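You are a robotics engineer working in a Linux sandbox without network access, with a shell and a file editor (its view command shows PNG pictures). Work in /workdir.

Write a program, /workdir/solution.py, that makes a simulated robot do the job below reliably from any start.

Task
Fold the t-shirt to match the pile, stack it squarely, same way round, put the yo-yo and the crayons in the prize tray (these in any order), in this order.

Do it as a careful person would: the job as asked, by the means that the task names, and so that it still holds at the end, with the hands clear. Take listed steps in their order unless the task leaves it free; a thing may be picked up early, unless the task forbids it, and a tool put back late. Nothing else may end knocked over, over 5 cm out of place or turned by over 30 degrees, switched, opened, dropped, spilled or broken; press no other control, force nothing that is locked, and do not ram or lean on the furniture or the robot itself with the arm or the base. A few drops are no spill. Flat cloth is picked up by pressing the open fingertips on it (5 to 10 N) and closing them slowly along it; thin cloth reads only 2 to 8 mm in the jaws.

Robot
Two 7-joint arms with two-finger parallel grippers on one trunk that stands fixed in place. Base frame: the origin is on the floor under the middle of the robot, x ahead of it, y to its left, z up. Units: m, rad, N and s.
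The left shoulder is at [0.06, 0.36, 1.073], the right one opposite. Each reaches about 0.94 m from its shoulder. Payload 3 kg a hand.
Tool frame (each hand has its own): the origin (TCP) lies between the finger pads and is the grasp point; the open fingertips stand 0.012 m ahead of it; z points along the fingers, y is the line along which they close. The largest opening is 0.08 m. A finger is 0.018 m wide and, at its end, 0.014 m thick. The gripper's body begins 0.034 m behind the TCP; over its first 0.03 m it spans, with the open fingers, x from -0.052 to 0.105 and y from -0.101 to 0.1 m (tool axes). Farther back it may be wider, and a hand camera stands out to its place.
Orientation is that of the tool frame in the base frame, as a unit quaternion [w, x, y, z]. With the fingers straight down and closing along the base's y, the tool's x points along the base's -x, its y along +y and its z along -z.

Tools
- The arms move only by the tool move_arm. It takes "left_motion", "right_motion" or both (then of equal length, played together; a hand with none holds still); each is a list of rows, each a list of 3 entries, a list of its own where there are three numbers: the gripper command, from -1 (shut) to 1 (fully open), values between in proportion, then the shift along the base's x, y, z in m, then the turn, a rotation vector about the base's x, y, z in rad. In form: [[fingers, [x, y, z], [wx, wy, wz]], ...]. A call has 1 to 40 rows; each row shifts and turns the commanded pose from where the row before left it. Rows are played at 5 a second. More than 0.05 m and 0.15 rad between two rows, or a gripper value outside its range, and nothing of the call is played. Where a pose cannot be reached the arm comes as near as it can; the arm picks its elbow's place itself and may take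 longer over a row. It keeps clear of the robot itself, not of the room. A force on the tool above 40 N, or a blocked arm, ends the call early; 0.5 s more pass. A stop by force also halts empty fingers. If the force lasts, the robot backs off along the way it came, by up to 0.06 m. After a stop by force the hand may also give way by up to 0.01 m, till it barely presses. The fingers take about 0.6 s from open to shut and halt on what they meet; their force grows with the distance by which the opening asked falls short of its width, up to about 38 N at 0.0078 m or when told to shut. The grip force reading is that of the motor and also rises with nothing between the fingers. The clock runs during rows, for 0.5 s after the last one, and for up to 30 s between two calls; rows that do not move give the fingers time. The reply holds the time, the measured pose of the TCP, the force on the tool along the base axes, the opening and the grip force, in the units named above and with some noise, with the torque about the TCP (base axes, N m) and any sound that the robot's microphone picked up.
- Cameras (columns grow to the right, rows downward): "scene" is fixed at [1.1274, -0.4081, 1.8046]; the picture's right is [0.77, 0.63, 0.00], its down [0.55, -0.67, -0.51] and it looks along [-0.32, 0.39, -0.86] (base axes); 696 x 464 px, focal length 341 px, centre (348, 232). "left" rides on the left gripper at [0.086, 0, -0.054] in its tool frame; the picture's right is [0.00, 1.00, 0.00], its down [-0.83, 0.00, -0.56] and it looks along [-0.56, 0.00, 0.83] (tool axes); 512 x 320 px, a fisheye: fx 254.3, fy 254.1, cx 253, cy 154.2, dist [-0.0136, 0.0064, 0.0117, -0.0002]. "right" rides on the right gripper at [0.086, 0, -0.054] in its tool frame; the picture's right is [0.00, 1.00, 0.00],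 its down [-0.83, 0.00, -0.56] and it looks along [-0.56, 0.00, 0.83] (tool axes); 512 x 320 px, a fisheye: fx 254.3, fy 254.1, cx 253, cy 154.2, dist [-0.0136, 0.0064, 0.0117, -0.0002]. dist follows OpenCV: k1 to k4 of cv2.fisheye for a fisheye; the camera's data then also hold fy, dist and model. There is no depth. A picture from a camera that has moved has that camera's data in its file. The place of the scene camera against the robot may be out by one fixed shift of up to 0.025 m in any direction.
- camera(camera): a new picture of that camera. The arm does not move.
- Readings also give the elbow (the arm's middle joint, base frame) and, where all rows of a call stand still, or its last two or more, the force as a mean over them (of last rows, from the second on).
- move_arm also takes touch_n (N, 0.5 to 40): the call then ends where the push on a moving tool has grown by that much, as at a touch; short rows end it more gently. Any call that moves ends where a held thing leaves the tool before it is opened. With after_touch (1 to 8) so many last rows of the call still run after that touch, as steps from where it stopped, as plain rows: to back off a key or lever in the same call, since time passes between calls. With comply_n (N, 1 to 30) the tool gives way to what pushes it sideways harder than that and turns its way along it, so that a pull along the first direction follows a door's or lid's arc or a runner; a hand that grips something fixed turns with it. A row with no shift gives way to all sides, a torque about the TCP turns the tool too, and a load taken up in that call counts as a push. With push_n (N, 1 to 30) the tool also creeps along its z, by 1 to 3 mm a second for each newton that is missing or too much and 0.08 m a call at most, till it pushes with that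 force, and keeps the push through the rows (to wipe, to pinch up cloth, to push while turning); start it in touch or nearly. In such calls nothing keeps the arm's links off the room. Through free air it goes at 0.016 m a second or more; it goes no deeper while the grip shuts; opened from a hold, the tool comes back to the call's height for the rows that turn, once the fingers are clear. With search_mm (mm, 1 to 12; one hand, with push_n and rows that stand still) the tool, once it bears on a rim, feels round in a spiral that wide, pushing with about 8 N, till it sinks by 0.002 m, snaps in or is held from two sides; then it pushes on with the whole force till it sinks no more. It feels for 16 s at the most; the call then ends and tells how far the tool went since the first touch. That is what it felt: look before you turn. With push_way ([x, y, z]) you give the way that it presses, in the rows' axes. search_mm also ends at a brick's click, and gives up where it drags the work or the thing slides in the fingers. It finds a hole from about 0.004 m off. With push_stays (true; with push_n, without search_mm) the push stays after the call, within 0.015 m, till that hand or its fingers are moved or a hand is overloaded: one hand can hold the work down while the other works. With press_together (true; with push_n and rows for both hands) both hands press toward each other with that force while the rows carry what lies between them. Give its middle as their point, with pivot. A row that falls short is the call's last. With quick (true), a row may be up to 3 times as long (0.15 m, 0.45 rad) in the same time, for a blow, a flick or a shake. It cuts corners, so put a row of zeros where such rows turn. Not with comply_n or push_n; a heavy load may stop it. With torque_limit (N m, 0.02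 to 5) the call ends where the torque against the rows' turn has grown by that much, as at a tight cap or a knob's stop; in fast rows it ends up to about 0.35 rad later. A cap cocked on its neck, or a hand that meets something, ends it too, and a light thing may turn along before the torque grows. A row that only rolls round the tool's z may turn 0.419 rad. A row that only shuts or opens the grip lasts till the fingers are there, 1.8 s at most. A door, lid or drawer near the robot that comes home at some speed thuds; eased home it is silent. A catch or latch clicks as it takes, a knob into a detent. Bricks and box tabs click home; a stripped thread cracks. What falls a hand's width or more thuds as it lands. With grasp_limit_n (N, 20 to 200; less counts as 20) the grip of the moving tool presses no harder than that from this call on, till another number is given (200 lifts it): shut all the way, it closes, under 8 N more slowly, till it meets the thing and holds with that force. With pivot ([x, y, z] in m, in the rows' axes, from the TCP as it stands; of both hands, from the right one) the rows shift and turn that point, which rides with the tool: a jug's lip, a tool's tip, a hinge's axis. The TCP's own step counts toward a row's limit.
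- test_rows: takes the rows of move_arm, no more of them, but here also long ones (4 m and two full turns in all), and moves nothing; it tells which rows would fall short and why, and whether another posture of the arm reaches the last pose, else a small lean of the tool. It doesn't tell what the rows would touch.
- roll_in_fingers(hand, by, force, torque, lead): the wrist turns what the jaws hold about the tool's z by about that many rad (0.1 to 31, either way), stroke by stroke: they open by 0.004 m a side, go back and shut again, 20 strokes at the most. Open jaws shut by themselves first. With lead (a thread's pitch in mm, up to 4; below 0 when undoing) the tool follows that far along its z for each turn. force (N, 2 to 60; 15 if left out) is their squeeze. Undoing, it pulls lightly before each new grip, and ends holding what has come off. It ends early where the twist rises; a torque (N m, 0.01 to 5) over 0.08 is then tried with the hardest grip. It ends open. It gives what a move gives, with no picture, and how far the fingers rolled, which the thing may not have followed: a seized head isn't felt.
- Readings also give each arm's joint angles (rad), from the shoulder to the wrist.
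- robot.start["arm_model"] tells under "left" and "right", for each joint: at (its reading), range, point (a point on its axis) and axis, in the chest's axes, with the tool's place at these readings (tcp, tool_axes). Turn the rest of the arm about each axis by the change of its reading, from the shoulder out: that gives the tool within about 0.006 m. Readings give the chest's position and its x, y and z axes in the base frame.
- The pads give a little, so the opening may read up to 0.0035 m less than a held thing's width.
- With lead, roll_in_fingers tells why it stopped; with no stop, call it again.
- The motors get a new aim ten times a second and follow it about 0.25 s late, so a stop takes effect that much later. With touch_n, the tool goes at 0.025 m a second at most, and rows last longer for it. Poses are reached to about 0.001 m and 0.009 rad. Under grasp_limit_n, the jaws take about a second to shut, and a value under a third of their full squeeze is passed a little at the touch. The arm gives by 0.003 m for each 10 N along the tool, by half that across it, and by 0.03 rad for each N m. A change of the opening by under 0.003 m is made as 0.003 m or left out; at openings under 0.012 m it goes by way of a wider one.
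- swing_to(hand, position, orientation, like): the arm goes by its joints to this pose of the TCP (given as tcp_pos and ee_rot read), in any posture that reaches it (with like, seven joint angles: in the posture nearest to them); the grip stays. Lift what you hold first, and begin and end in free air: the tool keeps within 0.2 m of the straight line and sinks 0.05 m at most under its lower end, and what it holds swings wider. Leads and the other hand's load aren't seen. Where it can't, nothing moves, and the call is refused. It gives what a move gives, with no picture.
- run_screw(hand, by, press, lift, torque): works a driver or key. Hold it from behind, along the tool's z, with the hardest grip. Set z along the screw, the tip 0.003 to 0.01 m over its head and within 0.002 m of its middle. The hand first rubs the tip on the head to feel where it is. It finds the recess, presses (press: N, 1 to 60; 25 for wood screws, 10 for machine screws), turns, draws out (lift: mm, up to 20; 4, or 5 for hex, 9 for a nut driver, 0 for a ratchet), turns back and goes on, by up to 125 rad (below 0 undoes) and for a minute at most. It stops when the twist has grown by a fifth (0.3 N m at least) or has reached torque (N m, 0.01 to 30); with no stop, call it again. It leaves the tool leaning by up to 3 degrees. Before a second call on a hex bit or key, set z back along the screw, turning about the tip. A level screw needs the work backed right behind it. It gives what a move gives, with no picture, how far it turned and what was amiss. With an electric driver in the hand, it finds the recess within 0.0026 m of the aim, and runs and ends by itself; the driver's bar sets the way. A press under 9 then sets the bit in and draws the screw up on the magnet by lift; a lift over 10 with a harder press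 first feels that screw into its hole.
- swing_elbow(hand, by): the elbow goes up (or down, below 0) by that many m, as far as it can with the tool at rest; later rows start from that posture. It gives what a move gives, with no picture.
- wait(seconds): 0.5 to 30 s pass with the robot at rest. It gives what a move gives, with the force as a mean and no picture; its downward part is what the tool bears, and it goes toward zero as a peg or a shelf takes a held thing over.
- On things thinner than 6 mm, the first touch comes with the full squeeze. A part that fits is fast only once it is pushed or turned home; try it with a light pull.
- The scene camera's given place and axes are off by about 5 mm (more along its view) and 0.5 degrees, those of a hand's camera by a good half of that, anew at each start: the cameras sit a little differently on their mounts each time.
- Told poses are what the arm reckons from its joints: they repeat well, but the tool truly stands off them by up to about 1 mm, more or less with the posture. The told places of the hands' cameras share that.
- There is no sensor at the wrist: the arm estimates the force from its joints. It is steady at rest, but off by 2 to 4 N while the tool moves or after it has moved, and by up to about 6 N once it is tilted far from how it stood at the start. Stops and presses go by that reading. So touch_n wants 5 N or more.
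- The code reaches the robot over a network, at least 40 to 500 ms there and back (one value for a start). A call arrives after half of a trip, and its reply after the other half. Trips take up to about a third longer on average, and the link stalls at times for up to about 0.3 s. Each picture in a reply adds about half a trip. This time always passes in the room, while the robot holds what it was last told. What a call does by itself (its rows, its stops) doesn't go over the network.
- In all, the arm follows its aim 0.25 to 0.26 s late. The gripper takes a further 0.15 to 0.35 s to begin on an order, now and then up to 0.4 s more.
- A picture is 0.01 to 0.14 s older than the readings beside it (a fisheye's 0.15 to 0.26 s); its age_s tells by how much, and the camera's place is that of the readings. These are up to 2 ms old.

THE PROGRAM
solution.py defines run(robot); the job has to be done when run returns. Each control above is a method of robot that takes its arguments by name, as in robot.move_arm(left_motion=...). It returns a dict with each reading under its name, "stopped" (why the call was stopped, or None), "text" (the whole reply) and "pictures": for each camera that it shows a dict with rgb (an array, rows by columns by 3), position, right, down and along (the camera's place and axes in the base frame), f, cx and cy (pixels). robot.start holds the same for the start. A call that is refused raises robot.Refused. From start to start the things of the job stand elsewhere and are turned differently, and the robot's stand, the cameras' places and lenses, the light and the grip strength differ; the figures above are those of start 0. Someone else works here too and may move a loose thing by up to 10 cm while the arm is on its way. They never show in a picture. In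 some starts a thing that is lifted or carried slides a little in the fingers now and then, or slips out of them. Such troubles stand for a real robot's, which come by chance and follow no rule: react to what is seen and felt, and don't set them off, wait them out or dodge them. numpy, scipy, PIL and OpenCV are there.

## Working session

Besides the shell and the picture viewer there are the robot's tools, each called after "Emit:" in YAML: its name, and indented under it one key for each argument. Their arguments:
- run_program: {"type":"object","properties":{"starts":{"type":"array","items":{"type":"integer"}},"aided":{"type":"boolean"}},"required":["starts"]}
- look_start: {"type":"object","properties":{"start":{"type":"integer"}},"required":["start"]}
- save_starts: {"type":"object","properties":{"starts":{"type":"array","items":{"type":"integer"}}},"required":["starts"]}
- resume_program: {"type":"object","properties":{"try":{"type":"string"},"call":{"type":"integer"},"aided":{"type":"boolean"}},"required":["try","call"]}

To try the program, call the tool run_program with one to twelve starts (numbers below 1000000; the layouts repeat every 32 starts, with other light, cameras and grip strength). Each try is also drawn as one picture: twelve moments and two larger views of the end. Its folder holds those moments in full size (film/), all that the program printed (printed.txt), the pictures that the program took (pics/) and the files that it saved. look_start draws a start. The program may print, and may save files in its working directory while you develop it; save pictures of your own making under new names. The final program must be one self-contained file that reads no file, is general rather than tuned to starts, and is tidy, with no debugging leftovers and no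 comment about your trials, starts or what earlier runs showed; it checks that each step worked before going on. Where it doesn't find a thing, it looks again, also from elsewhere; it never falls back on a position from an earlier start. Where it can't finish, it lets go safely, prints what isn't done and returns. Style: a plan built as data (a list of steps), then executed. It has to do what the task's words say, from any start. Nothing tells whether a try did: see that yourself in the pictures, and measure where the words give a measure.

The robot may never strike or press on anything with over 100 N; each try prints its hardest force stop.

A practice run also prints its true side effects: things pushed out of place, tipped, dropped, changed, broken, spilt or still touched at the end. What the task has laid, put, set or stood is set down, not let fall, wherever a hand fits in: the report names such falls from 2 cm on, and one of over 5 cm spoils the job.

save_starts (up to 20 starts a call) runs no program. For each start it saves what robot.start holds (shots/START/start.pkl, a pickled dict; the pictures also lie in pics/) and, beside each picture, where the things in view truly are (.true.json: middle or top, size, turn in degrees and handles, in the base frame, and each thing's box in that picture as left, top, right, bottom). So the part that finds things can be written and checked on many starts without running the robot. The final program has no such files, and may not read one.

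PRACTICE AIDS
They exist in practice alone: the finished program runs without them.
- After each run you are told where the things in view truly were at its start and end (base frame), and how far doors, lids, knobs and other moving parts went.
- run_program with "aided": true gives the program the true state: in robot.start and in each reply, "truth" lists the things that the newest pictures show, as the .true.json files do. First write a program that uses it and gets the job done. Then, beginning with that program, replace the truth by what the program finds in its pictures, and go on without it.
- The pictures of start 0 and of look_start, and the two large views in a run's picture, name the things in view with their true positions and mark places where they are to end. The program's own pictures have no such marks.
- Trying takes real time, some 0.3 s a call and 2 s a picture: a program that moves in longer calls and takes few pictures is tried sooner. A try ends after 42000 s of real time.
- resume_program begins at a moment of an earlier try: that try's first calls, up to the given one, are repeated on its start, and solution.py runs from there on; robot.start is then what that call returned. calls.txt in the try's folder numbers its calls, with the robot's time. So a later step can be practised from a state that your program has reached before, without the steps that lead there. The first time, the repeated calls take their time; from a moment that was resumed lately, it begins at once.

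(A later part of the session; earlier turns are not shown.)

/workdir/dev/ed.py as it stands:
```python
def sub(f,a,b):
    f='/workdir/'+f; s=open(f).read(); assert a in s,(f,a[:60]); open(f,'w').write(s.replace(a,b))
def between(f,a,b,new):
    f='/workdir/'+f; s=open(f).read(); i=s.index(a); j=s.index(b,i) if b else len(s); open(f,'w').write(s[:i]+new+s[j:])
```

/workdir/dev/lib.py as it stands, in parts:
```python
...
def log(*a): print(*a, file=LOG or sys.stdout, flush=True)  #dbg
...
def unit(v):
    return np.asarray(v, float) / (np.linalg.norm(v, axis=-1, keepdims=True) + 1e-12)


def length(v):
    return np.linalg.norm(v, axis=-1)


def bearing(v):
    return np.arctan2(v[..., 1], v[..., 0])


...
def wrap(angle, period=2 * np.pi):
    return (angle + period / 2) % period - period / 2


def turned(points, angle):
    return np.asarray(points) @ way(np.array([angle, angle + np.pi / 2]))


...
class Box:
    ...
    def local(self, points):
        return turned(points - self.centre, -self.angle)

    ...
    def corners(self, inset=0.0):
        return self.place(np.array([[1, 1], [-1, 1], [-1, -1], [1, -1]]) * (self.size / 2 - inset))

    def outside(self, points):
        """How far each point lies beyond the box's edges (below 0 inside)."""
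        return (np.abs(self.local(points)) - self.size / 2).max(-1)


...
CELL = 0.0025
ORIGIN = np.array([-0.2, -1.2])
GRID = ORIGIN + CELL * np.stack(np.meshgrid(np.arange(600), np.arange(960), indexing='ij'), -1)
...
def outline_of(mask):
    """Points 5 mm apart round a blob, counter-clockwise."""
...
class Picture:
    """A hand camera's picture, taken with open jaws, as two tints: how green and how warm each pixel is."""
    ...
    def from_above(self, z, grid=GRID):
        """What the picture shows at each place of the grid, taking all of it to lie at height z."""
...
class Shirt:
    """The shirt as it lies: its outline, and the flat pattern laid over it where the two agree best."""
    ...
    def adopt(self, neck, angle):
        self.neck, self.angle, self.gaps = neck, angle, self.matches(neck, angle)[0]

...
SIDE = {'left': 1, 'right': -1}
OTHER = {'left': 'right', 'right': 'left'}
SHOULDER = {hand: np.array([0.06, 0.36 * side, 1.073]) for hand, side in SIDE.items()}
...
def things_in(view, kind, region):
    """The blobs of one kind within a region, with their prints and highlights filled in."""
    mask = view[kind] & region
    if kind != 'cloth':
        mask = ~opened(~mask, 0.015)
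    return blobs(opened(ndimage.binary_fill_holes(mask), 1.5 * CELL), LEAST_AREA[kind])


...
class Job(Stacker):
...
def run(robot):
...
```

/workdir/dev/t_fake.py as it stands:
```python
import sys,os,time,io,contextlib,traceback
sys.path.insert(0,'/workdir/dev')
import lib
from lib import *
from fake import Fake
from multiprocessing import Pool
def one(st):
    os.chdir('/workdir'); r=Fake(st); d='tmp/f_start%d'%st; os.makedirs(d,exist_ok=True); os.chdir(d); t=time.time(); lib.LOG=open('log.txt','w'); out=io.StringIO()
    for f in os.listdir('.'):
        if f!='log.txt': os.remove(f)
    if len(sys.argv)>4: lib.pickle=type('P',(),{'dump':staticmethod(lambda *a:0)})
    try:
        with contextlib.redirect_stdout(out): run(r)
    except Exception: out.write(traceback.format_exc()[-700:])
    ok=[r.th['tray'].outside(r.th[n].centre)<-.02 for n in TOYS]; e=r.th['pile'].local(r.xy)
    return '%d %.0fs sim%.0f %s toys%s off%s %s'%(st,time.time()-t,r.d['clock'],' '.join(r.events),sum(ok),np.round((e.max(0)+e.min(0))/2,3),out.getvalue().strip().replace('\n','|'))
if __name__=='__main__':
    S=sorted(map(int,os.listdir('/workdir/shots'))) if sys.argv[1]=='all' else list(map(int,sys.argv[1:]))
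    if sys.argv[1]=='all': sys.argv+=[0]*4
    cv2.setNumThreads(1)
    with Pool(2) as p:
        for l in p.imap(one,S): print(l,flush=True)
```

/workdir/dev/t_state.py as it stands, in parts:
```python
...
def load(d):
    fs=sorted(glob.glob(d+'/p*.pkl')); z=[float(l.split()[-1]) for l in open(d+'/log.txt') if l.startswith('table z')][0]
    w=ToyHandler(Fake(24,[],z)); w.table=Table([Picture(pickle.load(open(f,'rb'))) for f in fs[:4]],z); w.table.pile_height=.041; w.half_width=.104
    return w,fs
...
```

```bash
cd /workdir; cat dev/mont.py; cat > dev/shirts.py <<'E'
import subprocess,sys,glob,cv2
# shirts.py batch scale cols start...: every shirt picture of those runs
b,sc,cols=sys.argv[1:4]; fs=[]
for s in sys.argv[4:]:
    fs+=[f for f in sorted(glob.glob('runs/%s_start%s/o*.png'%(b,s))) if cv2.imread(f).shape[1]==300]
subprocess.run(['python3','dev/mont.py','tmp/m.png',sc,cols]+fs)
E
python3 dev/shirts.py 024 1.0 6 24 9
```

```text
import sys,glob,cv2,numpy as np,os
# mont.py out scale cols files...
out,sc,cols=sys.argv[1],float(sys.argv[2]),int(sys.argv[3])
ims=[]
for f in sys.argv[4:]:
    im=cv2.imread(f)
    if im is None: continue
    if f.endswith('_left.png') or f.endswith('_right.png'): im=im[::-1,::-1].copy()
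    if ims:
        H,W=ims[0].shape[:2]; k=min(W/im.shape[1],H/im.shape[0])
        r=cv2.resize(im,None,fx=k,fy=k,interpolation=cv2.INTER_AREA if k<1 else cv2.INTER_CUBIC)[:H,:W]
        im=np.zeros_like(ims[0]); im[:r.shape[0],:r.shape[1]]=r
    else: im=cv2.resize(im,None,fx=sc,fy=sc,interpolation=cv2.INTER_AREA if sc<1 else cv2.INTER_CUBIC)
    parts=f.split('/'); lab=(parts[1].replace('start','s')+' ' if parts[0]=='runs' else '')+os.path.basename(f)[:-4]
    cv2.putText(im,lab,(3,13),0,0.42,(0,0,0),3);cv2.putText(im,lab,(3,13),0,0.42,(0,255,255),1)
    ims.append(im)
while len(ims)%cols: ims.append(np.zeros_like(ims[0]))
cv2.imwrite(out,np.vstack([np.hstack(ims[i:i+cols]) for i in range(0,len(ims),cols)]))
```

View /workdir/tmp/m.png

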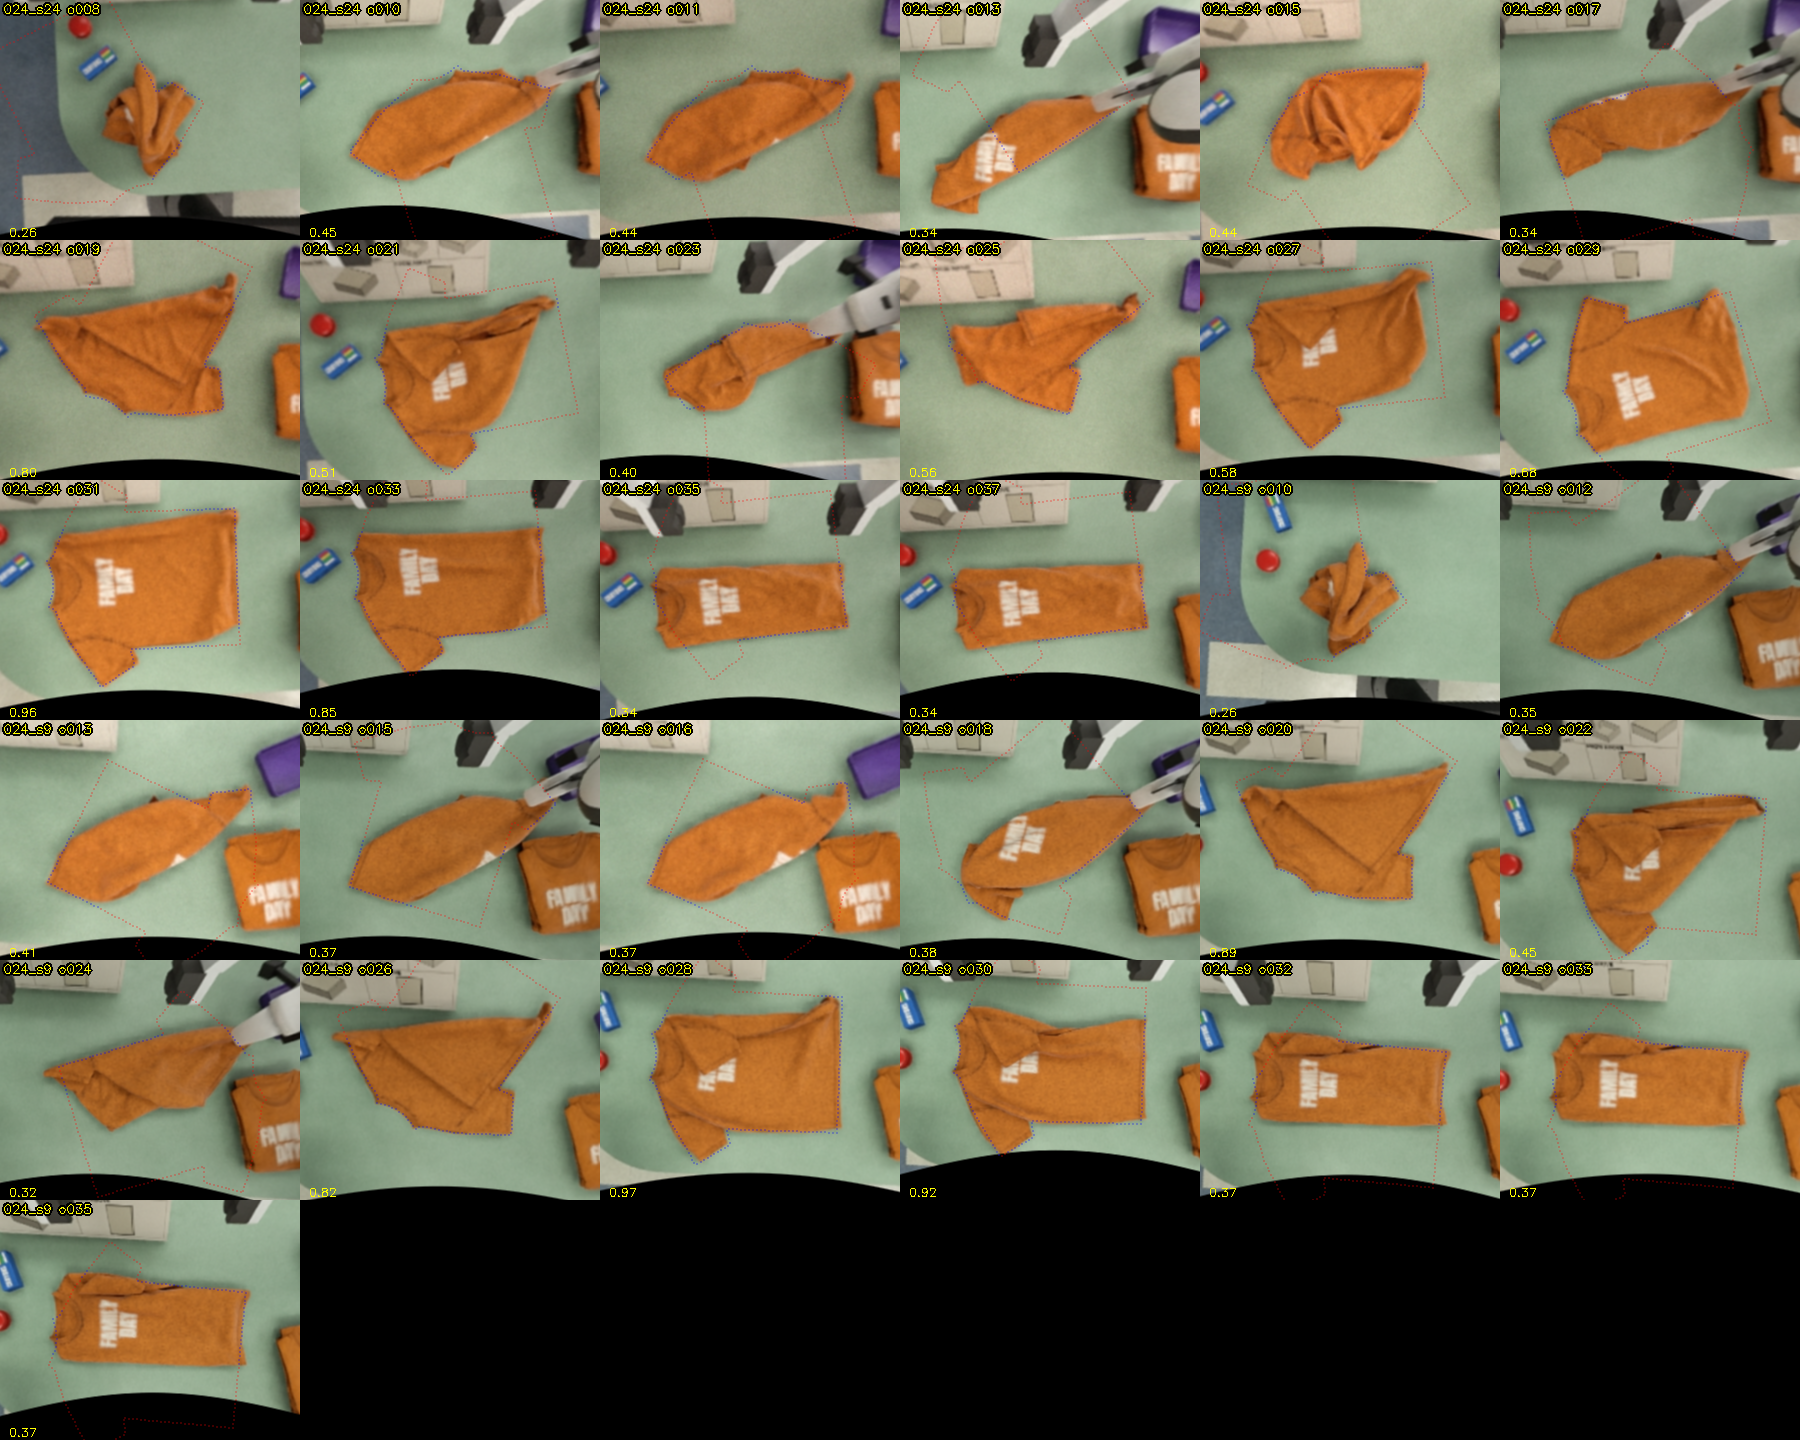

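```bash
cd /workdir; for s in 24 50 20 22 9; do echo == $s; grep -m1 -B7 -A2 "^trouble" runs/024_start$s/log.txt | sed 's/np.float64//g; s/ q\[[^]]*\]//g; s/  */ /g' | cut -c1-260; done; python3 dev/shirts.py 024 1.0 6 20 50
```

```text
== 24
 36 p010_left {'centre': [0.501, -0.05, 0.752], 'top_z': 0.788, 'own_corners': [[0.466, -0.028, 0.742], [0.413, 0.22, 0.738], [0.421, 0.061, 0.738], [0.618, -0.277, 0.779]], 'lies_open': 0.43, 'neck': [0.624, -0.105, 0.738]}
spread 0.5145942826562285 0.004701923834063114 [ 0.685 -0.015] 0.2124188117670057
 path cost [((0.12), 0.05, 0.08)]
 37 test [array([-1.284, 0. , -0. ]), array([0.358, 0. , 0. ])] every row is in reach
 38 travel t=115.0 r=857 l [ 0.411 0.196 0.799 -1.281 -0.002 -0.003] F[0.7, 0.4, -0.8] w35.0 
 39 pinch t=117.0 r=916 l [ 0.411 0.196 0.751 -1.287 0.002 0.006] F[-0.5, 1.2, 2.0] w35.0 
 40 pinch t=122.7 r=1055 l [ 0.411 0.196 0.751 -1.29 0.005 0.004] F[0.3, -1.7, 2.3] w0.0 
trouble the left hand holds no cloth
 41 let_go t=124.1 r=1088 l [ 0.411 0.196 0.751 -1.281 0.005 0.004] F[-0.5, -0.9, 2.2] w23.8 r [ 0.608 -0.279 0.782 0.358 -0.006 -0.003] F[0.4, -1.1, 1.0] w23.8 
 42 let_go t=125.6 r=1111 l [ 0.411 0.197 0.801 -1.281 -0.001 0.006] F[0.5, -1.8, -2.1] w24.0 r [ 0.608 -0.279 0.832 0.358 0. 0. ] F[-0.3, 0.2, 1.5] w23.8 
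== 50
 37 p010_left {'centre': [0.443, -0.079, 0.759], 'top_z': 0.793, 'own_corners': [[0.419, -0.057, 0.75], [0.424, 0.194, 0.746], [0.375, 0.046, 0.745], [0.51, -0.324, 0.783]], 'lies_open': 0.42, 'neck': [0.525, -0.135, 0.746]}
spread 0.5070736920437957 0.008376045106806267 [0.625 0. ] 0.414540694271545
 path cost [((0.15), 0.07, 0.07)]
 38 test [array([-1.575, -0. , -0. ]), array([0.118, 0. , 0. ])] every row is in reach
 39 travel t=111.8 r=771 l [ 0.419 0.178 0.808 -1.576 -0.006 -0.003] F[-0.5, -0.8, 0.7] w34.5 
 40 pinch t=113.8 r=837 l [ 0.419 0.178 0.76 -1.574 0.006 -0.006] F[0.4, 0.5, 5.0] w34.5 
 41 pinch t=116.2 r=913 l [ 0.419 0.178 0.76 -1.578 0.007 -0.001] F[1.8, 0.3, 5.1] w0.0 
trouble the left hand holds no cloth
 42 let_go t=118.3 r=972 l [ 0.419 0.178 0.761 -1.576 0.006 -0. ] F[1.0, -0.3, 0.6] w24.0 r [ 0.489 -0.325 0.789 0.118 -0.002 0.004] F[-0.6, -1.4, -0.8] w23.8 
 43 let_go t=119.5 r=994 l [ 0.419 0.178 0.807 -1.576 0.006 -0. ] F[1.1, 0.3, 0.1] w24.0 r [ 0.489 -0.325 0.839 0.118 -0.002 0.002] F[0.1, -0.9, -0.8] w23.8 
== 20
carry crayons left [ 0.639 0.3 0.767 -0.227 -0. 0. ] [ 0.58 -0.18 0.767 -0.271 -0. 0. ]
133 travel t=379.7 r=3787 l [ 0.639 0.3 0.827 -0.224 -0.004 0.004] F[0.0, 0.1, -0.3] w79.9 r [ 0.42 -0.58 1.25 0.004 -0.196 0.002] F[1.1, -0.3, 0.2] w80.1 
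134 carry t=383.5 r=3790 l [ 0.639 0.301 0.767 -0.222 -0.004 0.002] F[-0.3, 0.0, -0.5] w79.9 
135 p031_left {'centre': [0.398, -0.544, 0.804], 'top_z': 0.826, 'own_corners': [[0.51, -0.518, 0.801], [0.502, -0.577, 0.802], [0.45, -0.53, 0.795], [0.427, -0.601, 0.809]], 'lies_open': 0.25, 'neck': [0.515, -0.565, 0.795]}
 between 182 1
136 carry t=386.7 r=3795 l [ 0.639 0.3 0.767 -0.224 -0.001 -0.006] F[0.7, -2.2, -1.6] w39.6 
137 carry t=393.2 r=3806 l [ 0.585 -0.15 0.809 -0.267 -0.004 0.001] F[0.8, -0.8, -2.3] w15.6 stopped in row 26 (left hand): the held thing left the tool; the comma 
trouble a move ended early (stopped in row 26 (left hand): the held thing left the tool; the commanded pose is now the measured one)
138 let_go t=394.6 r=3808 l [ 0.585 -0.15 0.809 -0.267 -0.004 0.003] F[1.2, -1.3, -1.6] w35.4 
139 let_go t=396.0 r=3809 l [ 0.585 -0.151 0.859 -0.267 -0.004 0.003] F[-0.8, -1.6, 0.1] w35.4 
== 22
STEP slide the pile back
118 test [array([ 1.734, 0.081, -0.493])] every row is in reach
push right [ 0.425 -0.258 0.768 1.734 0.081 -0.493] [ 0.464 -0.369 0.768 1.571 0. -0.5 ]
119 travel t=328.7 r=3563 l [ 0.42 0.58 1.25 0.002 -0.202 0.004] F[0.5, 0.5, 1.0] w25.7 r [ 0.42 -0.234 0.847 1.733 0.079 -0.5 ] F[0.4, 2.0, 0.1] w80.0 
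120 push_pile t=337.5 r=3671 r [ 0.454 -0.339 0.772 1.609 0.015 -0.497] F[-0.2, 6.8, 7.9] w80.0 
121 push_pile t=339.0 r=3712 r [ 0.458 -0.349 0.771 1.596 0.008 -0.496] F[1.2, 1.5, 0.0] w80.0 stopped in row 4 (right hand): the force on the tool changed by as muc 
122 push_pile t=340.9 r=3727 r [ 0.457 -0.324 0.85 1.594 0.009 -0.494] F[1.6, 1.6, -1.5] w80.0 
trouble the pile does not slide
123 travel t=345.1 r=3731 l [ 0.42 0.58 1.25 0. -0.196 -0.002] F[0.3, 0.4, 1.0] w25.7 r [ 0.504 -0.374 1.069 0.004 -0.37 -0.001] F[-1.5, 1.6, -1.3] w80.0 
124 p026_right {'centre': [0.444, -0.46, 0.803], 'top_z': 0.823, 'own_corners': [[0.562, -0.403, 0.797], [0.549, -0.504, 0.804], [0.478, -0.451, 0.796], [0.514, -0.478, 0.803]], 'lies_open': 0.28, 'neck': [0.564, -0.466, 0.793]}
== 9
 41 pinch t=114.3 r=248 r [0.326 0.292 0.761 2.684 0.004 0.001] F[-0.6, -1.3, 2.2] w3.8 
 42 lift_and_l t=121.1 r=407 r [0.398 0.259 1.321 0.427 0.162 0.296] F[0.9, 2.2, -2.8] w3.7 
 44 lift_and_l t=126.6 r=537 r [ 0.638 -0.265 0.793 0.423 -0.001 0.004] F[-1.6, 0.9, -0.2] w3.6 
 45 travel t=130.3 r=636 l [ 0.525 0.117 1.115 -0. -0.368 0.006] F[0.0, -1.1, -0.3] w79.8 
 46 p012_left {'centre': [0.517, -0.047, 0.763], 'top_z': 0.801, 'own_corners': [[0.461, -0.007, 0.766], [0.414, 0.214, 0.749], [0.437, 0.058, 0.748], [0.653, -0.259, 0.791]], 'lies_open': 0.4, 'neck': [0.591, -0.062, 0.757]}
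spread 0.5078969934235725 0.012049755418429725 [0.55 0.075] -0.4727232888430464
 path cost []
trouble the cloth is out of reach
 47 let_go t=132.6 r=716 r [ 0.638 -0.265 0.793 0.423 -0.001 0.004] F[-1.1, -0.2, -1.1] w23.6 
 48 let_go t=133.8 r=731 r [ 0.637 -0.265 0.843 0.423 -0.001 0.004] F[-0.5, -1.3, -2.6] w23.6 
```

View /workdir/tmp/m.png

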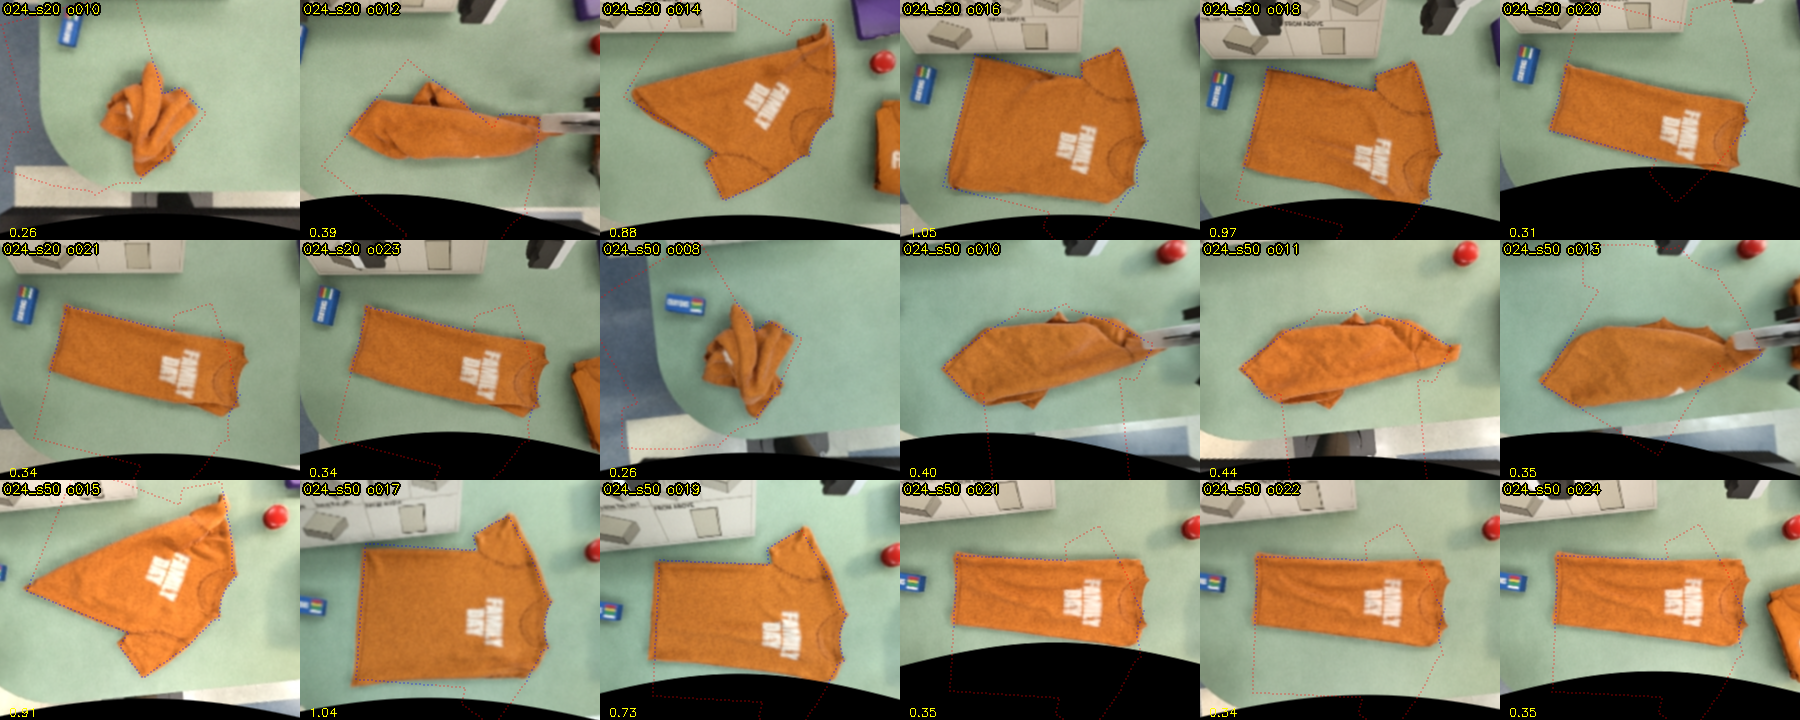

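```bash
cd /workdir; cat dev/t_geo.py; cat > dev/plot.py <<'E'
from lib import *
def plot(job,name,extra=()):
    t=job.table; im=np.zeros(GRID.shape[:2]+(3,),np.uint8); im[t.top]=(90,140,90); im[t.fixtures]=(200,200,200)
    px=lambda p: np.int32(np.rint((np.asarray(p)-ORIGIN)/CELL))[...,::-1]
    for h in SIDE:
        for r in (.25,.85,.9): cv2.circle(im,px(SHOULDER[h][:2]).tolist(),int(r/CELL),(255,255,0) if h=='left' else (255,0,255),1)
    for n,b in t.things.items(): cv2.polylines(im,[px(b.corners())],True,(0,140,255) if n in('pile','shirt') else (0,0,255),2)
    for b in (job.berth,*extra):
        if b: cv2.polylines(im,[px(b.corners())],True,(255,255,255),1)
    im=im[120:560,100:840][::-1,::-1].copy(); cv2.putText(im,name,(5,60),0,1.2,(0,255,255),2); cv2.imwrite('plot.png',im)
E
python3 - <<'E'
import sys; sys.path.insert(0,'dev')
from ed import *
sub('dev/t_fake.py',"    try:\n        with contextlib","""    from plot import plot
    def attempt(job,action,real=REAL):
        ok=real(job,action)
        if job.table and 'pile' in job.table.things and not os.path.exists('plot.png') and (not ok or action is Job.fetch_pile):
            plot(job,str(st)); job.arms.robot.Refused; pickle_dump(job,open('job.pkl','wb'))
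            if os.environ.get('STOP'): raise SystemExit
        return ok
    lib.attempt=attempt
    try:
        with contextlib""")
sub('dev/t_fake.py',"def one(st):","REAL=lib.attempt; from pickle import dump as pickle_dump\ndef one(st):")
sub('dev/t_fake.py',"    except Exception:","    except SystemExit: pass\n    except Exception:")
E
STOP=1 OMP_NUM_THREADS=1 python3 dev/t_fake.py 2 4 16 31 34 40 59 60 73 98 33 46 55 7 45 0| cut -c1-150; python3 dev/mont.py tmp/m.png 0.6 4 $(for s in 2 4 16 31 34 40 59 60 73 98 33 46 55 7 45 0; do echo tmp/f_start$s/plot.png; done)
```

```text
import sys; sys.path.insert(0,'/workdir/dev')
from lib import *
from fake import Fake
from truths import truth
S=list(map(int,sys.argv[1:]))
ims=[]
for st in S:
    f=Fake(st); im=np.full((300,440,3),255,np.uint8); px=lambda p:np.int32(np.stack([220-p[...,1]*200,280-p[...,0]*200],-1))
    for b,c in [(f.table,(0,160,0)),(f.leaf,(120,120,120)),(f.th['pile'],(0,120,255)),(f.th['tray'],(200,0,150)),(f.th['yo-yo'],(0,0,255)),(f.th['crayons'],(255,0,0))]: cv2.polylines(im,[px(b.corners())],True,c,2)
    cv2.circle(im,tuple(px(f.xy.mean(0)).tolist()),20,(0,120,255),1)
    for h in SIDE:
        for r in (.31,.78,.86): cv2.circle(im,tuple(px(SHOULDER[h]).tolist()),int(r*200),(0,0,0),1)
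    cv2.putText(im,'%d tray %.3f pile %.2f %s'%(st,length(f.th['tray'].centre-SHOULDER['right'][:2]),length(f.th['pile'].centre-SHOULDER['right'][:2]),'' if 'folded orange t-shirt' in truth(st) else '?'),(4,14),0,.5,(0,0,200),1); ims.append(im)
while len(ims)%4: ims.append(ims[0]*0)
cv2.imwrite('tmp/m.png',np.vstack([np.hstack(ims[i:i+4]) for i in range(0,len(ims),4)]))
2 18s sim217 cr17 yr17 diag flat side strip toys0 off[0.139 0.661] Trouble: there is no room for the pile where both hands reach
4 13s sim192 yl17 diag flat side strip toys0 off[0.092 0.378] Trouble: there is no room for the pile where both hands reach
16 16s sim220 cr17 yr17 diag flat!leaf side!leaf strip toys0 off[0.03  0.643] Trouble: there is no room for the pile where both hands reach
31 14s sim213 cl17 yr17 diag flat side strip toys0 off[-0.098  0.616] Trouble: there is no room for the pile where both hands reach
34 6s sim98 yr17 one toys0 off[0.03  0.576] Trouble: the cloth is out of reach
40 13s sim212 cr17 yr17 diag flat side strip toys0 off[0.065 0.638] Trouble: there is no room for the pile where both hands reach
59 13s sim117 cl17 yr17 one toys0 off[-0.01   0.513] Trouble: the cloth is out of reach
60 15s sim194 yl17 diag flat side strip toys0 off[0.01  0.394] Trouble: there is no room for the pile where both hands reach
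73 18s sim219 cr17 yr17 diag flat side strip toys0 off[0.149 0.585] Trouble: there is no room for the pile where both hands reach
98 11s sim194 yr17 diag flat side strip toys0 off[0.107 0.614] Trouble: there is no room for the pile where both hands reach
33 14s sim167 cl17 yl17 diag flat toys0 off[0.114 0.408] Trouble: the cloth is out of reach
46 12s sim193 yl17 diag flat!edge side!edge strip toys0 off[0.142 0.368] Trouble: the sides are not folded evenly
55 17s sim228 yl17 diag flat flat flat one!edge toys0 off[-0.447 -0.079] Trouble: the cloth is out of reach
7 11s sim188 yl17 diag flat side strip toys0 off[0.153 0.358] Trouble: the sides are not folded evenly
45 2s sim43  toys0 off[-0.007  0.664] Trouble: the pile is not as it should be
0 9s sim194 diag flat side strip toys0 off[0.054 0.396] 
```

View /workdir/tmp/m.png

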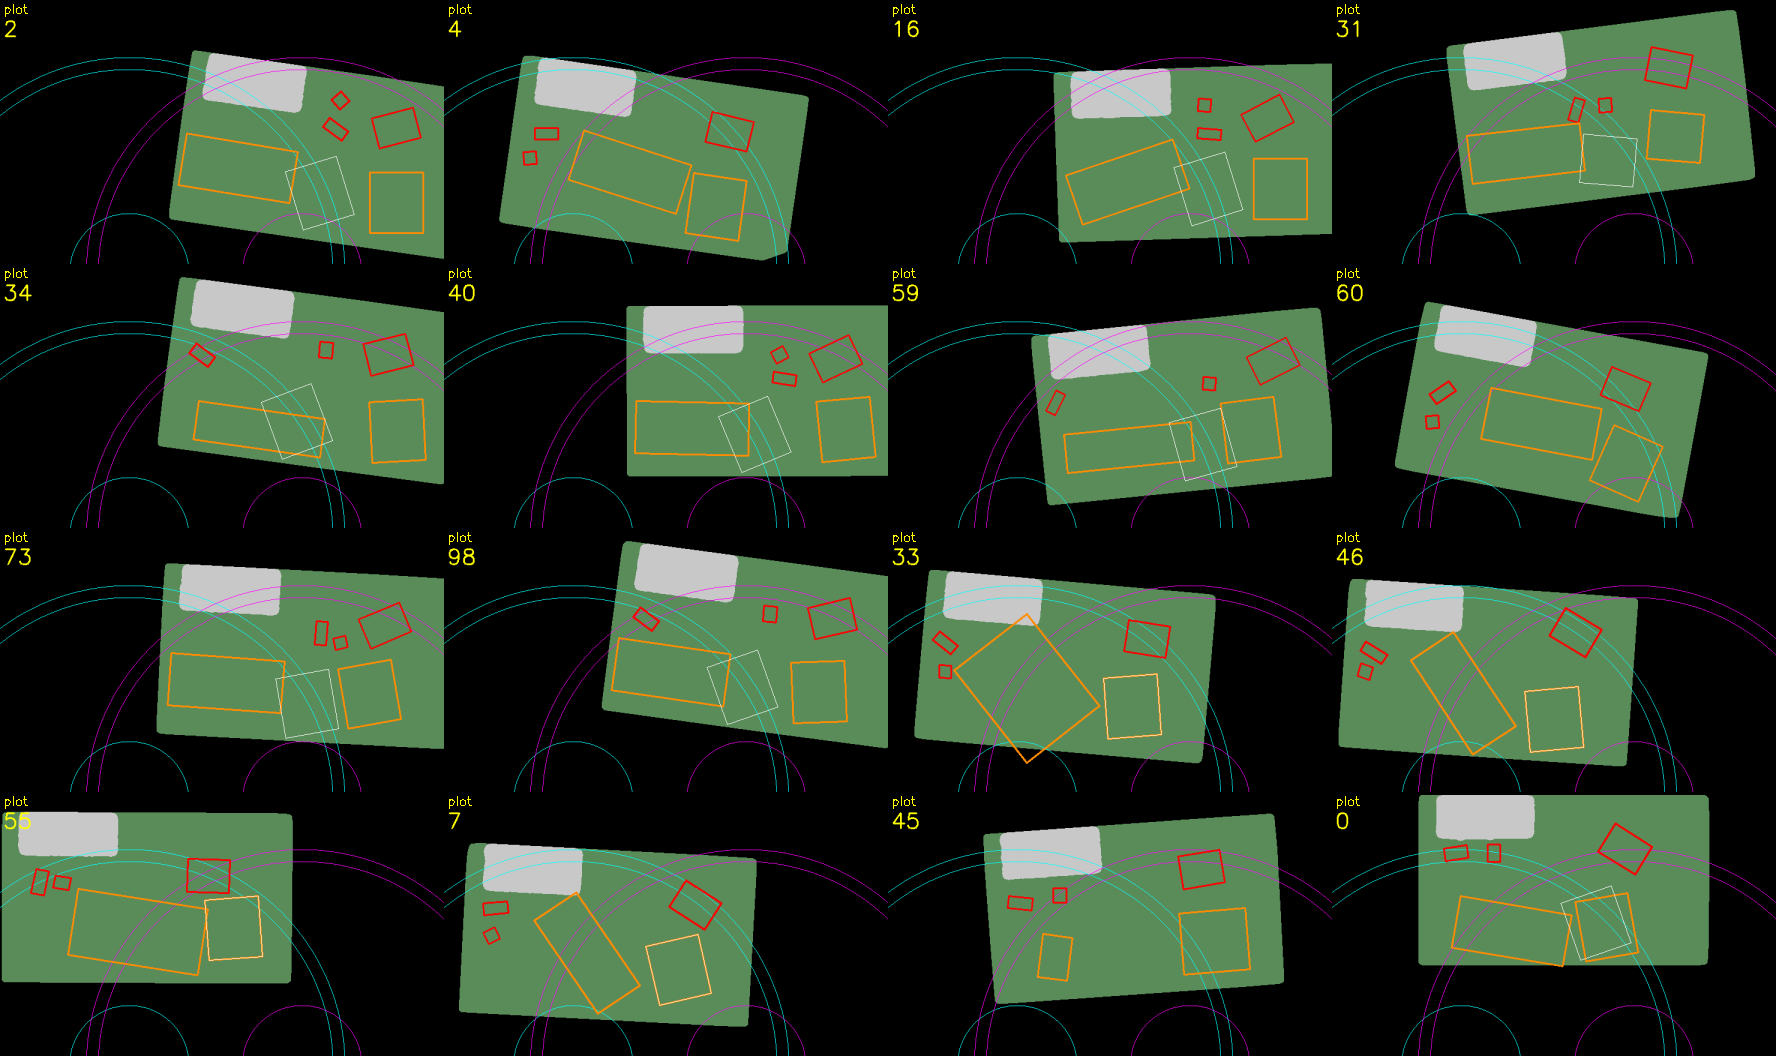

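```bash
cd /workdir; DBG=1 STOP=1 OMP_NUM_THREADS=1 python3 dev/t_fake.py 34 59 33 7 45 55| cut -c1-100; for s in 34 59; do grep -A300 "^spread" tmp/f_start$s/log.txt | grep -E "spread|right|path cost" | cut -c1-200; done; grep -E "plan_lay|fold_under|path cost" tmp/f_start33/log.txt | cut -c1-200|tail -5; tail -3 tmp/f_start7/log.txt | cut -c1-400; tail -9 tmp/f_start45/log.txt | cut -c1-200; grep -E "plan_lay|spread|draw_out|flat\?" tmp/f_start55/log.txt | cut -c1-200
```

```text
34 8s sim98 yr17 one toys0 off[0.03  0.576] Trouble: the cloth is out of reach
59 14s sim117 cl17 yr17 one toys0 off[-0.01   0.513] Trouble: the cloth is out of reach
33 14s sim167 cl17 yl17 diag flat toys0 off[0.114 0.408] Trouble: the cloth is out of reach
7 12s sim188 yl17 diag flat side strip toys0 off[0.153 0.358] Trouble: the sides are not folded even
45 2s sim43  toys0 off[-0.007  0.664] Trouble: the pile is not as it should be
55 16s sim228 yl17 diag flat flat flat one!edge toys0 off[-0.447 -0.079] Trouble: the cloth is out o
spread 0.49595507307928155 0.019900583168638287 [ 0.76 -0.33] 0.01386093612985792
      right 3.01 0 3.0 0.0 [np.float64(-0.0), np.float64(-0.0)] 7.257230866235344
   path cost []
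spread 0.49413550569332193 0.010942140898901798 [ 0.61  -0.075] 0.5505769167607972
      right 3.24 0 3.28 0.0 [np.float64(-0.0), np.float64(0.028922492504119823)] 13.003990243354881
   path cost []
   path cost [(np.float64(0.09), 0.04, 0.05)]
plan_lay ('left', 'right') 0.3293851848313422 [0.745 0.39 ] 0.58278897277992 [ 0.55  -0.835]
   path cost [(np.float64(0.64), 0.48, 0.16)]
fold_under -1 False 0.006020674117040659 [-0.047 -0.108 -0.447 -0.097]
   path cost []
 84 p019_left
   strip Box(centre=array([0.531, 0.295]), size=array([0.473, 0.211]), angle=np.float64(0.6372488518881599)) widths [np.float64(0.157), np.float64(0.17), np.float64(0.185), np.float64(0.199), np.float64(0.21)] print [0.255 0.007] 0.077 0.104
trouble the sides are not folded evenly
 12 touch_down t=36.2 r=2 r [ 0.506 -0.557  0.796 -0.417  0.    -0.   ] F[0.0, 0.0, 0.0] w80.0 q[ 0.4 -0.   0.1  2.1  0.   1.   0.5] touch 
 13 feel_heigh t=37.3 r=2 r [ 0.506 -0.557  0.845 -0.417  0.    -0.   ] F[0.0, 0.0, 0.0] w80.0 q[ 0.4 -0.   0.1  2.1  0.   1.   0.5]  
 14 travel     t=39.8 r=2 l [ 0.42  0.58  1.25  0.   -0.2   0.  ] F[0.0, 0.0, 0.0] w80.0 q[ 0.  -0.1 -0.   2.2  0.   1.1  0. ] r [ 0.637 -0.463  1.062  0.    -0.369  0.   ] F[0.0, 0.0, 0.0] w80.0 q[ 0
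 15 p005_right
 16 travel     t=41.5 r=2 l [ 0.42  0.58  1.25  0.   -0.2  -0.  ] F[0.0, 0.0, 0.0] w80.0 q[ 0.  -0.1 -0.   2.2  0.   1.1  0. ] r [ 0.637 -0.463  1.112 -0.    -0.369 -0.   ] F[0.0, 0.0, 0.0] w80.0 q[ 0
 17 p006_right
 18 travel     t=43.4 r=2 l [ 0.42  0.58  1.25 -0.   -0.2   0.  ] F[0.0, 0.0, 0.0] w80.0 q[ 0.  -0.1 -0.   2.2  0.   1.1  0. ] r [ 0.637 -0.463  1.212  0.    -0.369  0.   ] F[0.0, 0.0, 0.0] w80.0 q[ 0
 19 p007_right
trouble the pile is not as it should be
   flat? False -0.3535370137860222 0.0 0.0 [np.float64(0.0), np.float64(1.0)]
draw_out left [0.528 0.608] 0.013748213671617451 [0.535 0.63 ] 1.5661234111881885
spread 0.4939259694989893 0.0379269444484773 [0.49 0.33] -0.154672915606708
   flat? True 0.14055302027144978 0.0 1.0 [np.float64(0.8048780487804879), np.float64(1.0)]
plan_lay ('left', 'right') 0.9678805589444128 [0.58 0.21] 1.716123411188189 [0.989 0.145]
spread 0.5015547320153582 0.030193338332461517 [0.49 0.33] -0.154672915606708
   flat? True 0.14340799403528015 0.0 1.0 [np.float64(0.4878048780487805), np.float64(1.0)]
plan_lay ('left', 'right') 0.9679593392317408 [0.58 0.21] 1.716123411188189 [0.989 0.145]
spread 0.5006551499065796 0.030916410293788995 [0.49 0.33] -0.154672915606708
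   flat? True 0.1453975190300687 0.0 1.0 [np.float64(0.34146341463414637), np.float64(1.0)]
plan_lay ('left', 'right') 0.9680193994286299 [0.58 0.21] 1.716123411188189 [0.989 0.145]
spread 0.5046492302129163 0.028972364652885114 [0.49 0.33] -0.154672915606708
   flat? True 0.14394282205560904 0.0 1.0 [np.float64(0.17073170731707318), np.float64(1.0)]
draw_out right [0.484 0.085] 0.5598005539026387 [ 0.445 -0.285] 4.707716064777982
spread 0.8765130633766175 0.0848176952529471 [0.76  0.375] -0.004672915606708017
```

```bash
cd /workdir; cat > dev/edges.py <<'E'
import sys,re,glob,pickle; sys.path.insert(0,'/workdir/dev')
from lib import *
# edges.py batch [starts]: both long edges (mm from the middle line through the print) before/after each side fold
b=sys.argv[1]
for s in sys.argv[2:] or sorted((d.split('start')[1] for d in glob.glob('runs/%s_start*'%b)),key=int):
    d='runs/%s_start%s'%(b,s); n=[]; ws=[]
    for l in open(d+'/log.txt'):
        if l.startswith('table z'): z=float(l.split()[-1])
        m=re.search(r' (p\d{3}_\w+)',l)
        if m: last=m.group(1)
        if l.startswith(('fold_under','   strip')): n.append((last,l)); ws.append([])
        if n and ' fold_under ' in l and not ws[-1]: ws[-1]=re.findall(r' w([\d.]+)',l)
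    exp=None
    for (name,l),w in list(zip(n,ws))[-3:]:
        v=Picture(pickle.load(open(d+'/'+name+'.pkl','rb'))).from_above(z+.004)
        sh=Shirt(things_in(v,'cloth',v['seen'])[0],v,~v['seen'],exp)
        if 'strip' in l: sh.adopt(*exp)
        elif exp is None: first=int(l.split()[1])
        exp=(sh.neck,sh.angle); x,y=turned(sh.outline-sh.neck,-sh.angle).T; y=y*first; L=turned(sh.letters-sh.neck,-sh.angle); py=first*np.percentile(L[:,1],[1,99]).mean()
        e=lambda side:' '.join('%3.0f'%(1e3*np.max(np.r_[0,side*(y-py)[np.abs(x-k)<.01]])) for k in (-.06,-.15,-.25,-.35,-.44))
        print('%3s'%s,'print %3.0f |'%(py*1e3),e(1),'|',e(-1),'|',(l[11:].strip().split('[')[0][:14]+' ['+l.split('[')[1].strip() if 'fold' in l else ''),*w)
E
python3 dev/edges.py 024 17 19 20 22 25 30 32 49 50 56
```

```text
 17 print   3 | 129 132 149 164 173 | 206 251 173 169 167 | -1 False 0.0  [-0.04  -0.101 -0.455 -0.09 ] 3.5 3.5
 17 print  -3 | 100  93  90  88  90 | 206 247 168 165 162 | 1 True 0.00432 [-0.035  0.102 -0.457  0.088] 3.2 3.5
 17 print -12 |  76  76  77  74  70 | 101  96  96  96 100 | 
 19 print  -6 | 125 138 152 170 182 | 200 245 162 160 156 | -1 False 0.0  [-0.043 -0.097 -0.454 -0.087] 3.8 4.1
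 19 print  -6 | 101 105 104 104 101 | 205 244 164 162 161 | 1 True 0.00267 [-0.039  0.109 -0.455  0.086] 3.5 3.5
 19 print -11 | 112 111 106 101  92 | 102  96  96  96  97 | 
 20 print  -1 | 118 127 139 158 171 | 192 249 165 165 164 | -1 False 0.000 [-0.057 -0.097 -0.447 -0.091] 3.1 3.6
 20 print  -6 |  86  88  86  93  96 | 189 244 164 164 160 | 1 True 0.00348 [-0.041  0.104 -0.451  0.087] 2.7 3.6
 20 print -11 |  81  78  81  81  75 | 104  95  92  93  94 | 
 22 print  -5 | 136 139 154 174 181 | 193 250 160 161 165 | -1 False 0.0  [-0.044 -0.1   -0.452 -0.097] 3.5 4.0
 22 print  -4 | 109 104 101 102 106 | 202 252 163 164 164 | 1 True 0.00119 [-0.039  0.108 -0.452  0.099] 2.9 3.6
 22 print -13 |  98  95  96  95  94 | 102  98 100 100 101 | 
 25 print  -0 | 123 133 144 161 177 | 199 249 169 167 165 | -1 False 0.0  [-0.042 -0.102 -0.452 -0.105] 4.0 4.3
 25 print  -1 |  51  83 101 101 106 | 208 249 170 167 165 | 1 True 0.00451 [-0.037  0.109 -0.456  0.098] 2.9 3.6
 25 print -14 | 110 109 108 107 103 | 109 103 103 108 111 | 
 30 print  -3 | 124 136 147 161 173 | 198 249 163 158 150 | -1 False 0.0  [-0.045 -0.094 -0.451 -0.096] 3.7 3.4
 30 print  -2 |  94  97  94  91  98 | 210 247 170 166 161 | 1 True 0.00713 [-0.036  0.104 -0.456  0.089] 3.7 3.4
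 30 print  -8 | 103  97  95  91  89 | 106 100 101 103 105 | 
 32 print  -2 | 128 137 151 169 179 | 203 249 169 165 161 | -1 False 0.0  [-0.041 -0.098 -0.453 -0.084] 3.6 3.6
 32 print  -2 |  55  87  88  85  89 | 210 250 169 166 163 | 1 True 0.00572 [-0.037  0.106 -0.456  0.082] 3.6 3.6
 32 print -11 |  66  74  74  71  71 | 102  95  93  90  90 | 
 49 print  -1 | 115 131 141 154 167 | 197 253 165 161 158 | -1 False 0.001 [-0.044 -0.098 -0.451 -0.091] 3.7 3.9Traceback (most recent call last):
  File "/workdir/dev/edges.py", line 19, in <module>
    exp=(sh.neck,sh.angle); x,y=turned(sh.outline-sh.neck,-sh.angle).T; y=y*first; L=turned(sh.letters-sh.neck,-sh.angle); py=first*np.percentile(L[:,1],[1,99]).mean()
                                                                                                                                    ~~~~~~~~~~~~~^^^^^^^^^^^^^^^
    return _quantile_unchecked(
        a, q, axis, out, overwrite_input, method, keepdims, weights)
    return _ureduce(a,
                    func=_quantile_ureduce_func,
    ...<5 lines>...
                    overwrite_input=overwrite_input,
                    method=method)
    r = func(a, **kwargs)
    result = _quantile(arr,
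                       quantiles=q,
    ...<2 lines>...
                       out=out,
                       weights=wgt)
    slices_having_nans = np.isnan(arr[-1, ...])
                                  ~~~^^^^^^^^^
IndexError: index -1 is out of bounds for axis 0 with size 0
```

```bash
cd /workdir; cat > dev/flare.py <<'E'
import sys,re,glob,pickle; sys.path.insert(0,'/workdir/dev')
from lib import *
from numpy import array
b=sys.argv[1]
def poses(l): return {dict(l='left',r='right')[h]:np.array(p.split(),float) for h,p in re.findall(r' ([lr]) \[([^\]]*)\] F',l)}
for s in sys.argv[2:] or sorted((d.split('start')[1] for d in glob.glob('runs/%s_start*'%b)),key=int):
    d='runs/%s_start%s'%(b,s); P=[]; ok=False
    for l in open(d+'/log.txt'):
        if l.startswith('table z'): z=float(l.split()[-1])
        m=re.search(r' (p\d{3}_\w+)',l)
        if m: last=m.group(1)
        if l.startswith('pile Box'): pile=eval(l[5:])
        if ' pinch ' in l: P=[{**(P[0] if P else {}),**poses(l)}]
        if ' lift_and_l ' in l: P.append(poses(l)); w=re.findall(r' w([\d.]+)',l)
        if l.startswith('final'): ok=True; break
    if not ok: continue
    v=Picture(pickle.load(open(d+'/'+last+'.pkl','rb'))).from_above(z+.058)
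    x,y=pile.local(outline_of(things_in(v,'cloth',pile.outside(GRID)<.07)[0])).T
    out=[]
    for (h,side),ww in zip(SIDE.items(),w):
        e=' '.join('%3.0f'%(1e3*np.max(side*y[np.abs(x-k)<.008])) for k in (-.1,-.05,0,.05,.08))
        inw=[unit((p[OTHER[h]]-p[h])[:2]) for p in P]; fw=[turned(i,side*np.pi/2) for i in inw]
        out.append('%s w%s in %s fw %s sk %s'%(e,ww,' '.join('%4.1f'%(p[h][4:]@i) for p,i in zip(P,inw)),' '.join('%4.1f'%(p[h][4:]@i) for p,i in zip(P,fw)),'%4.1f'%wrap(P[0][h][3]-bearing(inw[0]),np.pi)))
    print('%3s'%s,' | '.join(out),'span %.3f'%length((P[0]['left']-P[0]['right'])[:2]))
E
python3 dev/flare.py 024; grep -n "order\|first" dev/e9.py dev/e10.py | head
```

```text
  9 100 101 104 105 103 w7.0 in  0.4  0.4  0.4 fw -0.0 -0.0 -0.0 sk -0.0 | 108 116 130 125 108 w4.8 in  0.5  0.7  0.7 fw  0.0  0.0  0.0 sk -0.0 span 0.116
 17  87  89  92  95  93 w6.6 in  0.4  0.5  0.4 fw  0.0  0.1 -0.0 sk  0.0 |  88  93  98 108 112 w5.6 in  0.4  0.4  0.4 fw -0.0  0.0 -0.0 sk  0.0 span 0.102
 19 105 108 114 119 120 w5.5 in  0.4  0.4  0.4 fw -0.0 -0.0  0.0 sk  0.0 | 100 108 112 114 114 w5.8 in  0.4  0.4  0.4 fw -0.0  0.0 -0.0 sk  0.0 span 0.131
 20  80  86  91  94  92 w6.6 in  0.4  0.5  0.4 fw  0.0  0.0  0.0 sk  0.0 |  90  95 104 110 110 w6.0 in  0.4  0.4  0.4 fw -0.0  0.0  0.0 sk  0.0 span 0.094
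 22  98 102 113 119 122 w5.7 in  0.4  0.4  0.4 fw  0.0 -0.0  0.0 sk  0.0 |  89  92  94  95  95 w6.1 in  0.4  0.4  0.4 fw -0.0  0.0 -0.0 sk  0.0 span 0.122
 24  85  91  95  96  96 w4.0 in  0.4  0.5  0.4 fw -0.0  0.1 -0.0 sk  0.0 | 100 109 119 125 125 w7.0 in  0.6  0.7  0.7 fw  0.0 -0.0  0.0 sk -0.0 span 0.107
 25 104 104 109 114 112 w5.8 in  0.4  0.5  0.4 fw  0.0  0.1  0.0 sk  0.0 | 112 119 127 135 136 w6.1 in  0.4  0.4  0.4 fw -0.0  0.0 -0.0 sk  0.0 span 0.132
 30  96  99 104 108 106 w6.0 in  0.4  0.4  0.4 fw  0.0 -0.0 -0.0 sk  0.0 |  96 107 113 124 127 w5.8 in  0.4  0.4  0.4 fw -0.0  0.0 -0.1 sk  0.0 span 0.114
 32  81  86  91  94  93 w5.6 in  0.4  0.4  0.4 fw  0.0 -0.0 -0.0 sk  0.0 |  85  98 104 111 115 w5.3 in  0.4  0.4  0.4 fw -0.0  0.0 -0.3 sk  0.0 span 0.093
 49  92 101 112 116 116 w5.4 in  0.4  0.5  0.4 fw  0.0  0.0  0.0 sk  0.0 | 102 109 111 112 109 w5.6 in  0.4  0.4  0.4 fw -0.2 -0.1 -0.1 sk  0.4 span 0.113
 50  97 102 108 116 119 w5.5 in  0.4  0.5  0.4 fw  0.0  0.0  0.0 sk  0.0 |  94  99 108 111 110 w5.5 in  0.4  0.4  0.4 fw -0.0  0.0 -0.0 sk  0.0 span 0.116
 56 103 101 104 106 102 w5.7 in  0.4  0.5  0.4 fw  0.0  0.0  0.0 sk  0.0 |  96 111 111 117 117 w5.7 in  0.4  0.4  0.4 fw -0.0  0.0  0.0 sk  0.0 span 0.119
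dev/e9.py:22:    st = int(os.getcwd().split('start')[-1]); high, low, stretch, order = STARTS.get(st, STARTS[24])
dev/e9.py:33:    first = order * min((1, -1), key=lambda side: s.flatness(SLEEVE * [1, side], 0.1))
dev/e9.py:34:    for side in (first, -first):
dev/e10.py:27:    first = min((1, -1), key=lambda side: s.flatness(SLEEVE * [1, side], 0.1))
dev/e10.py:28:    for side in (first, -first):
```

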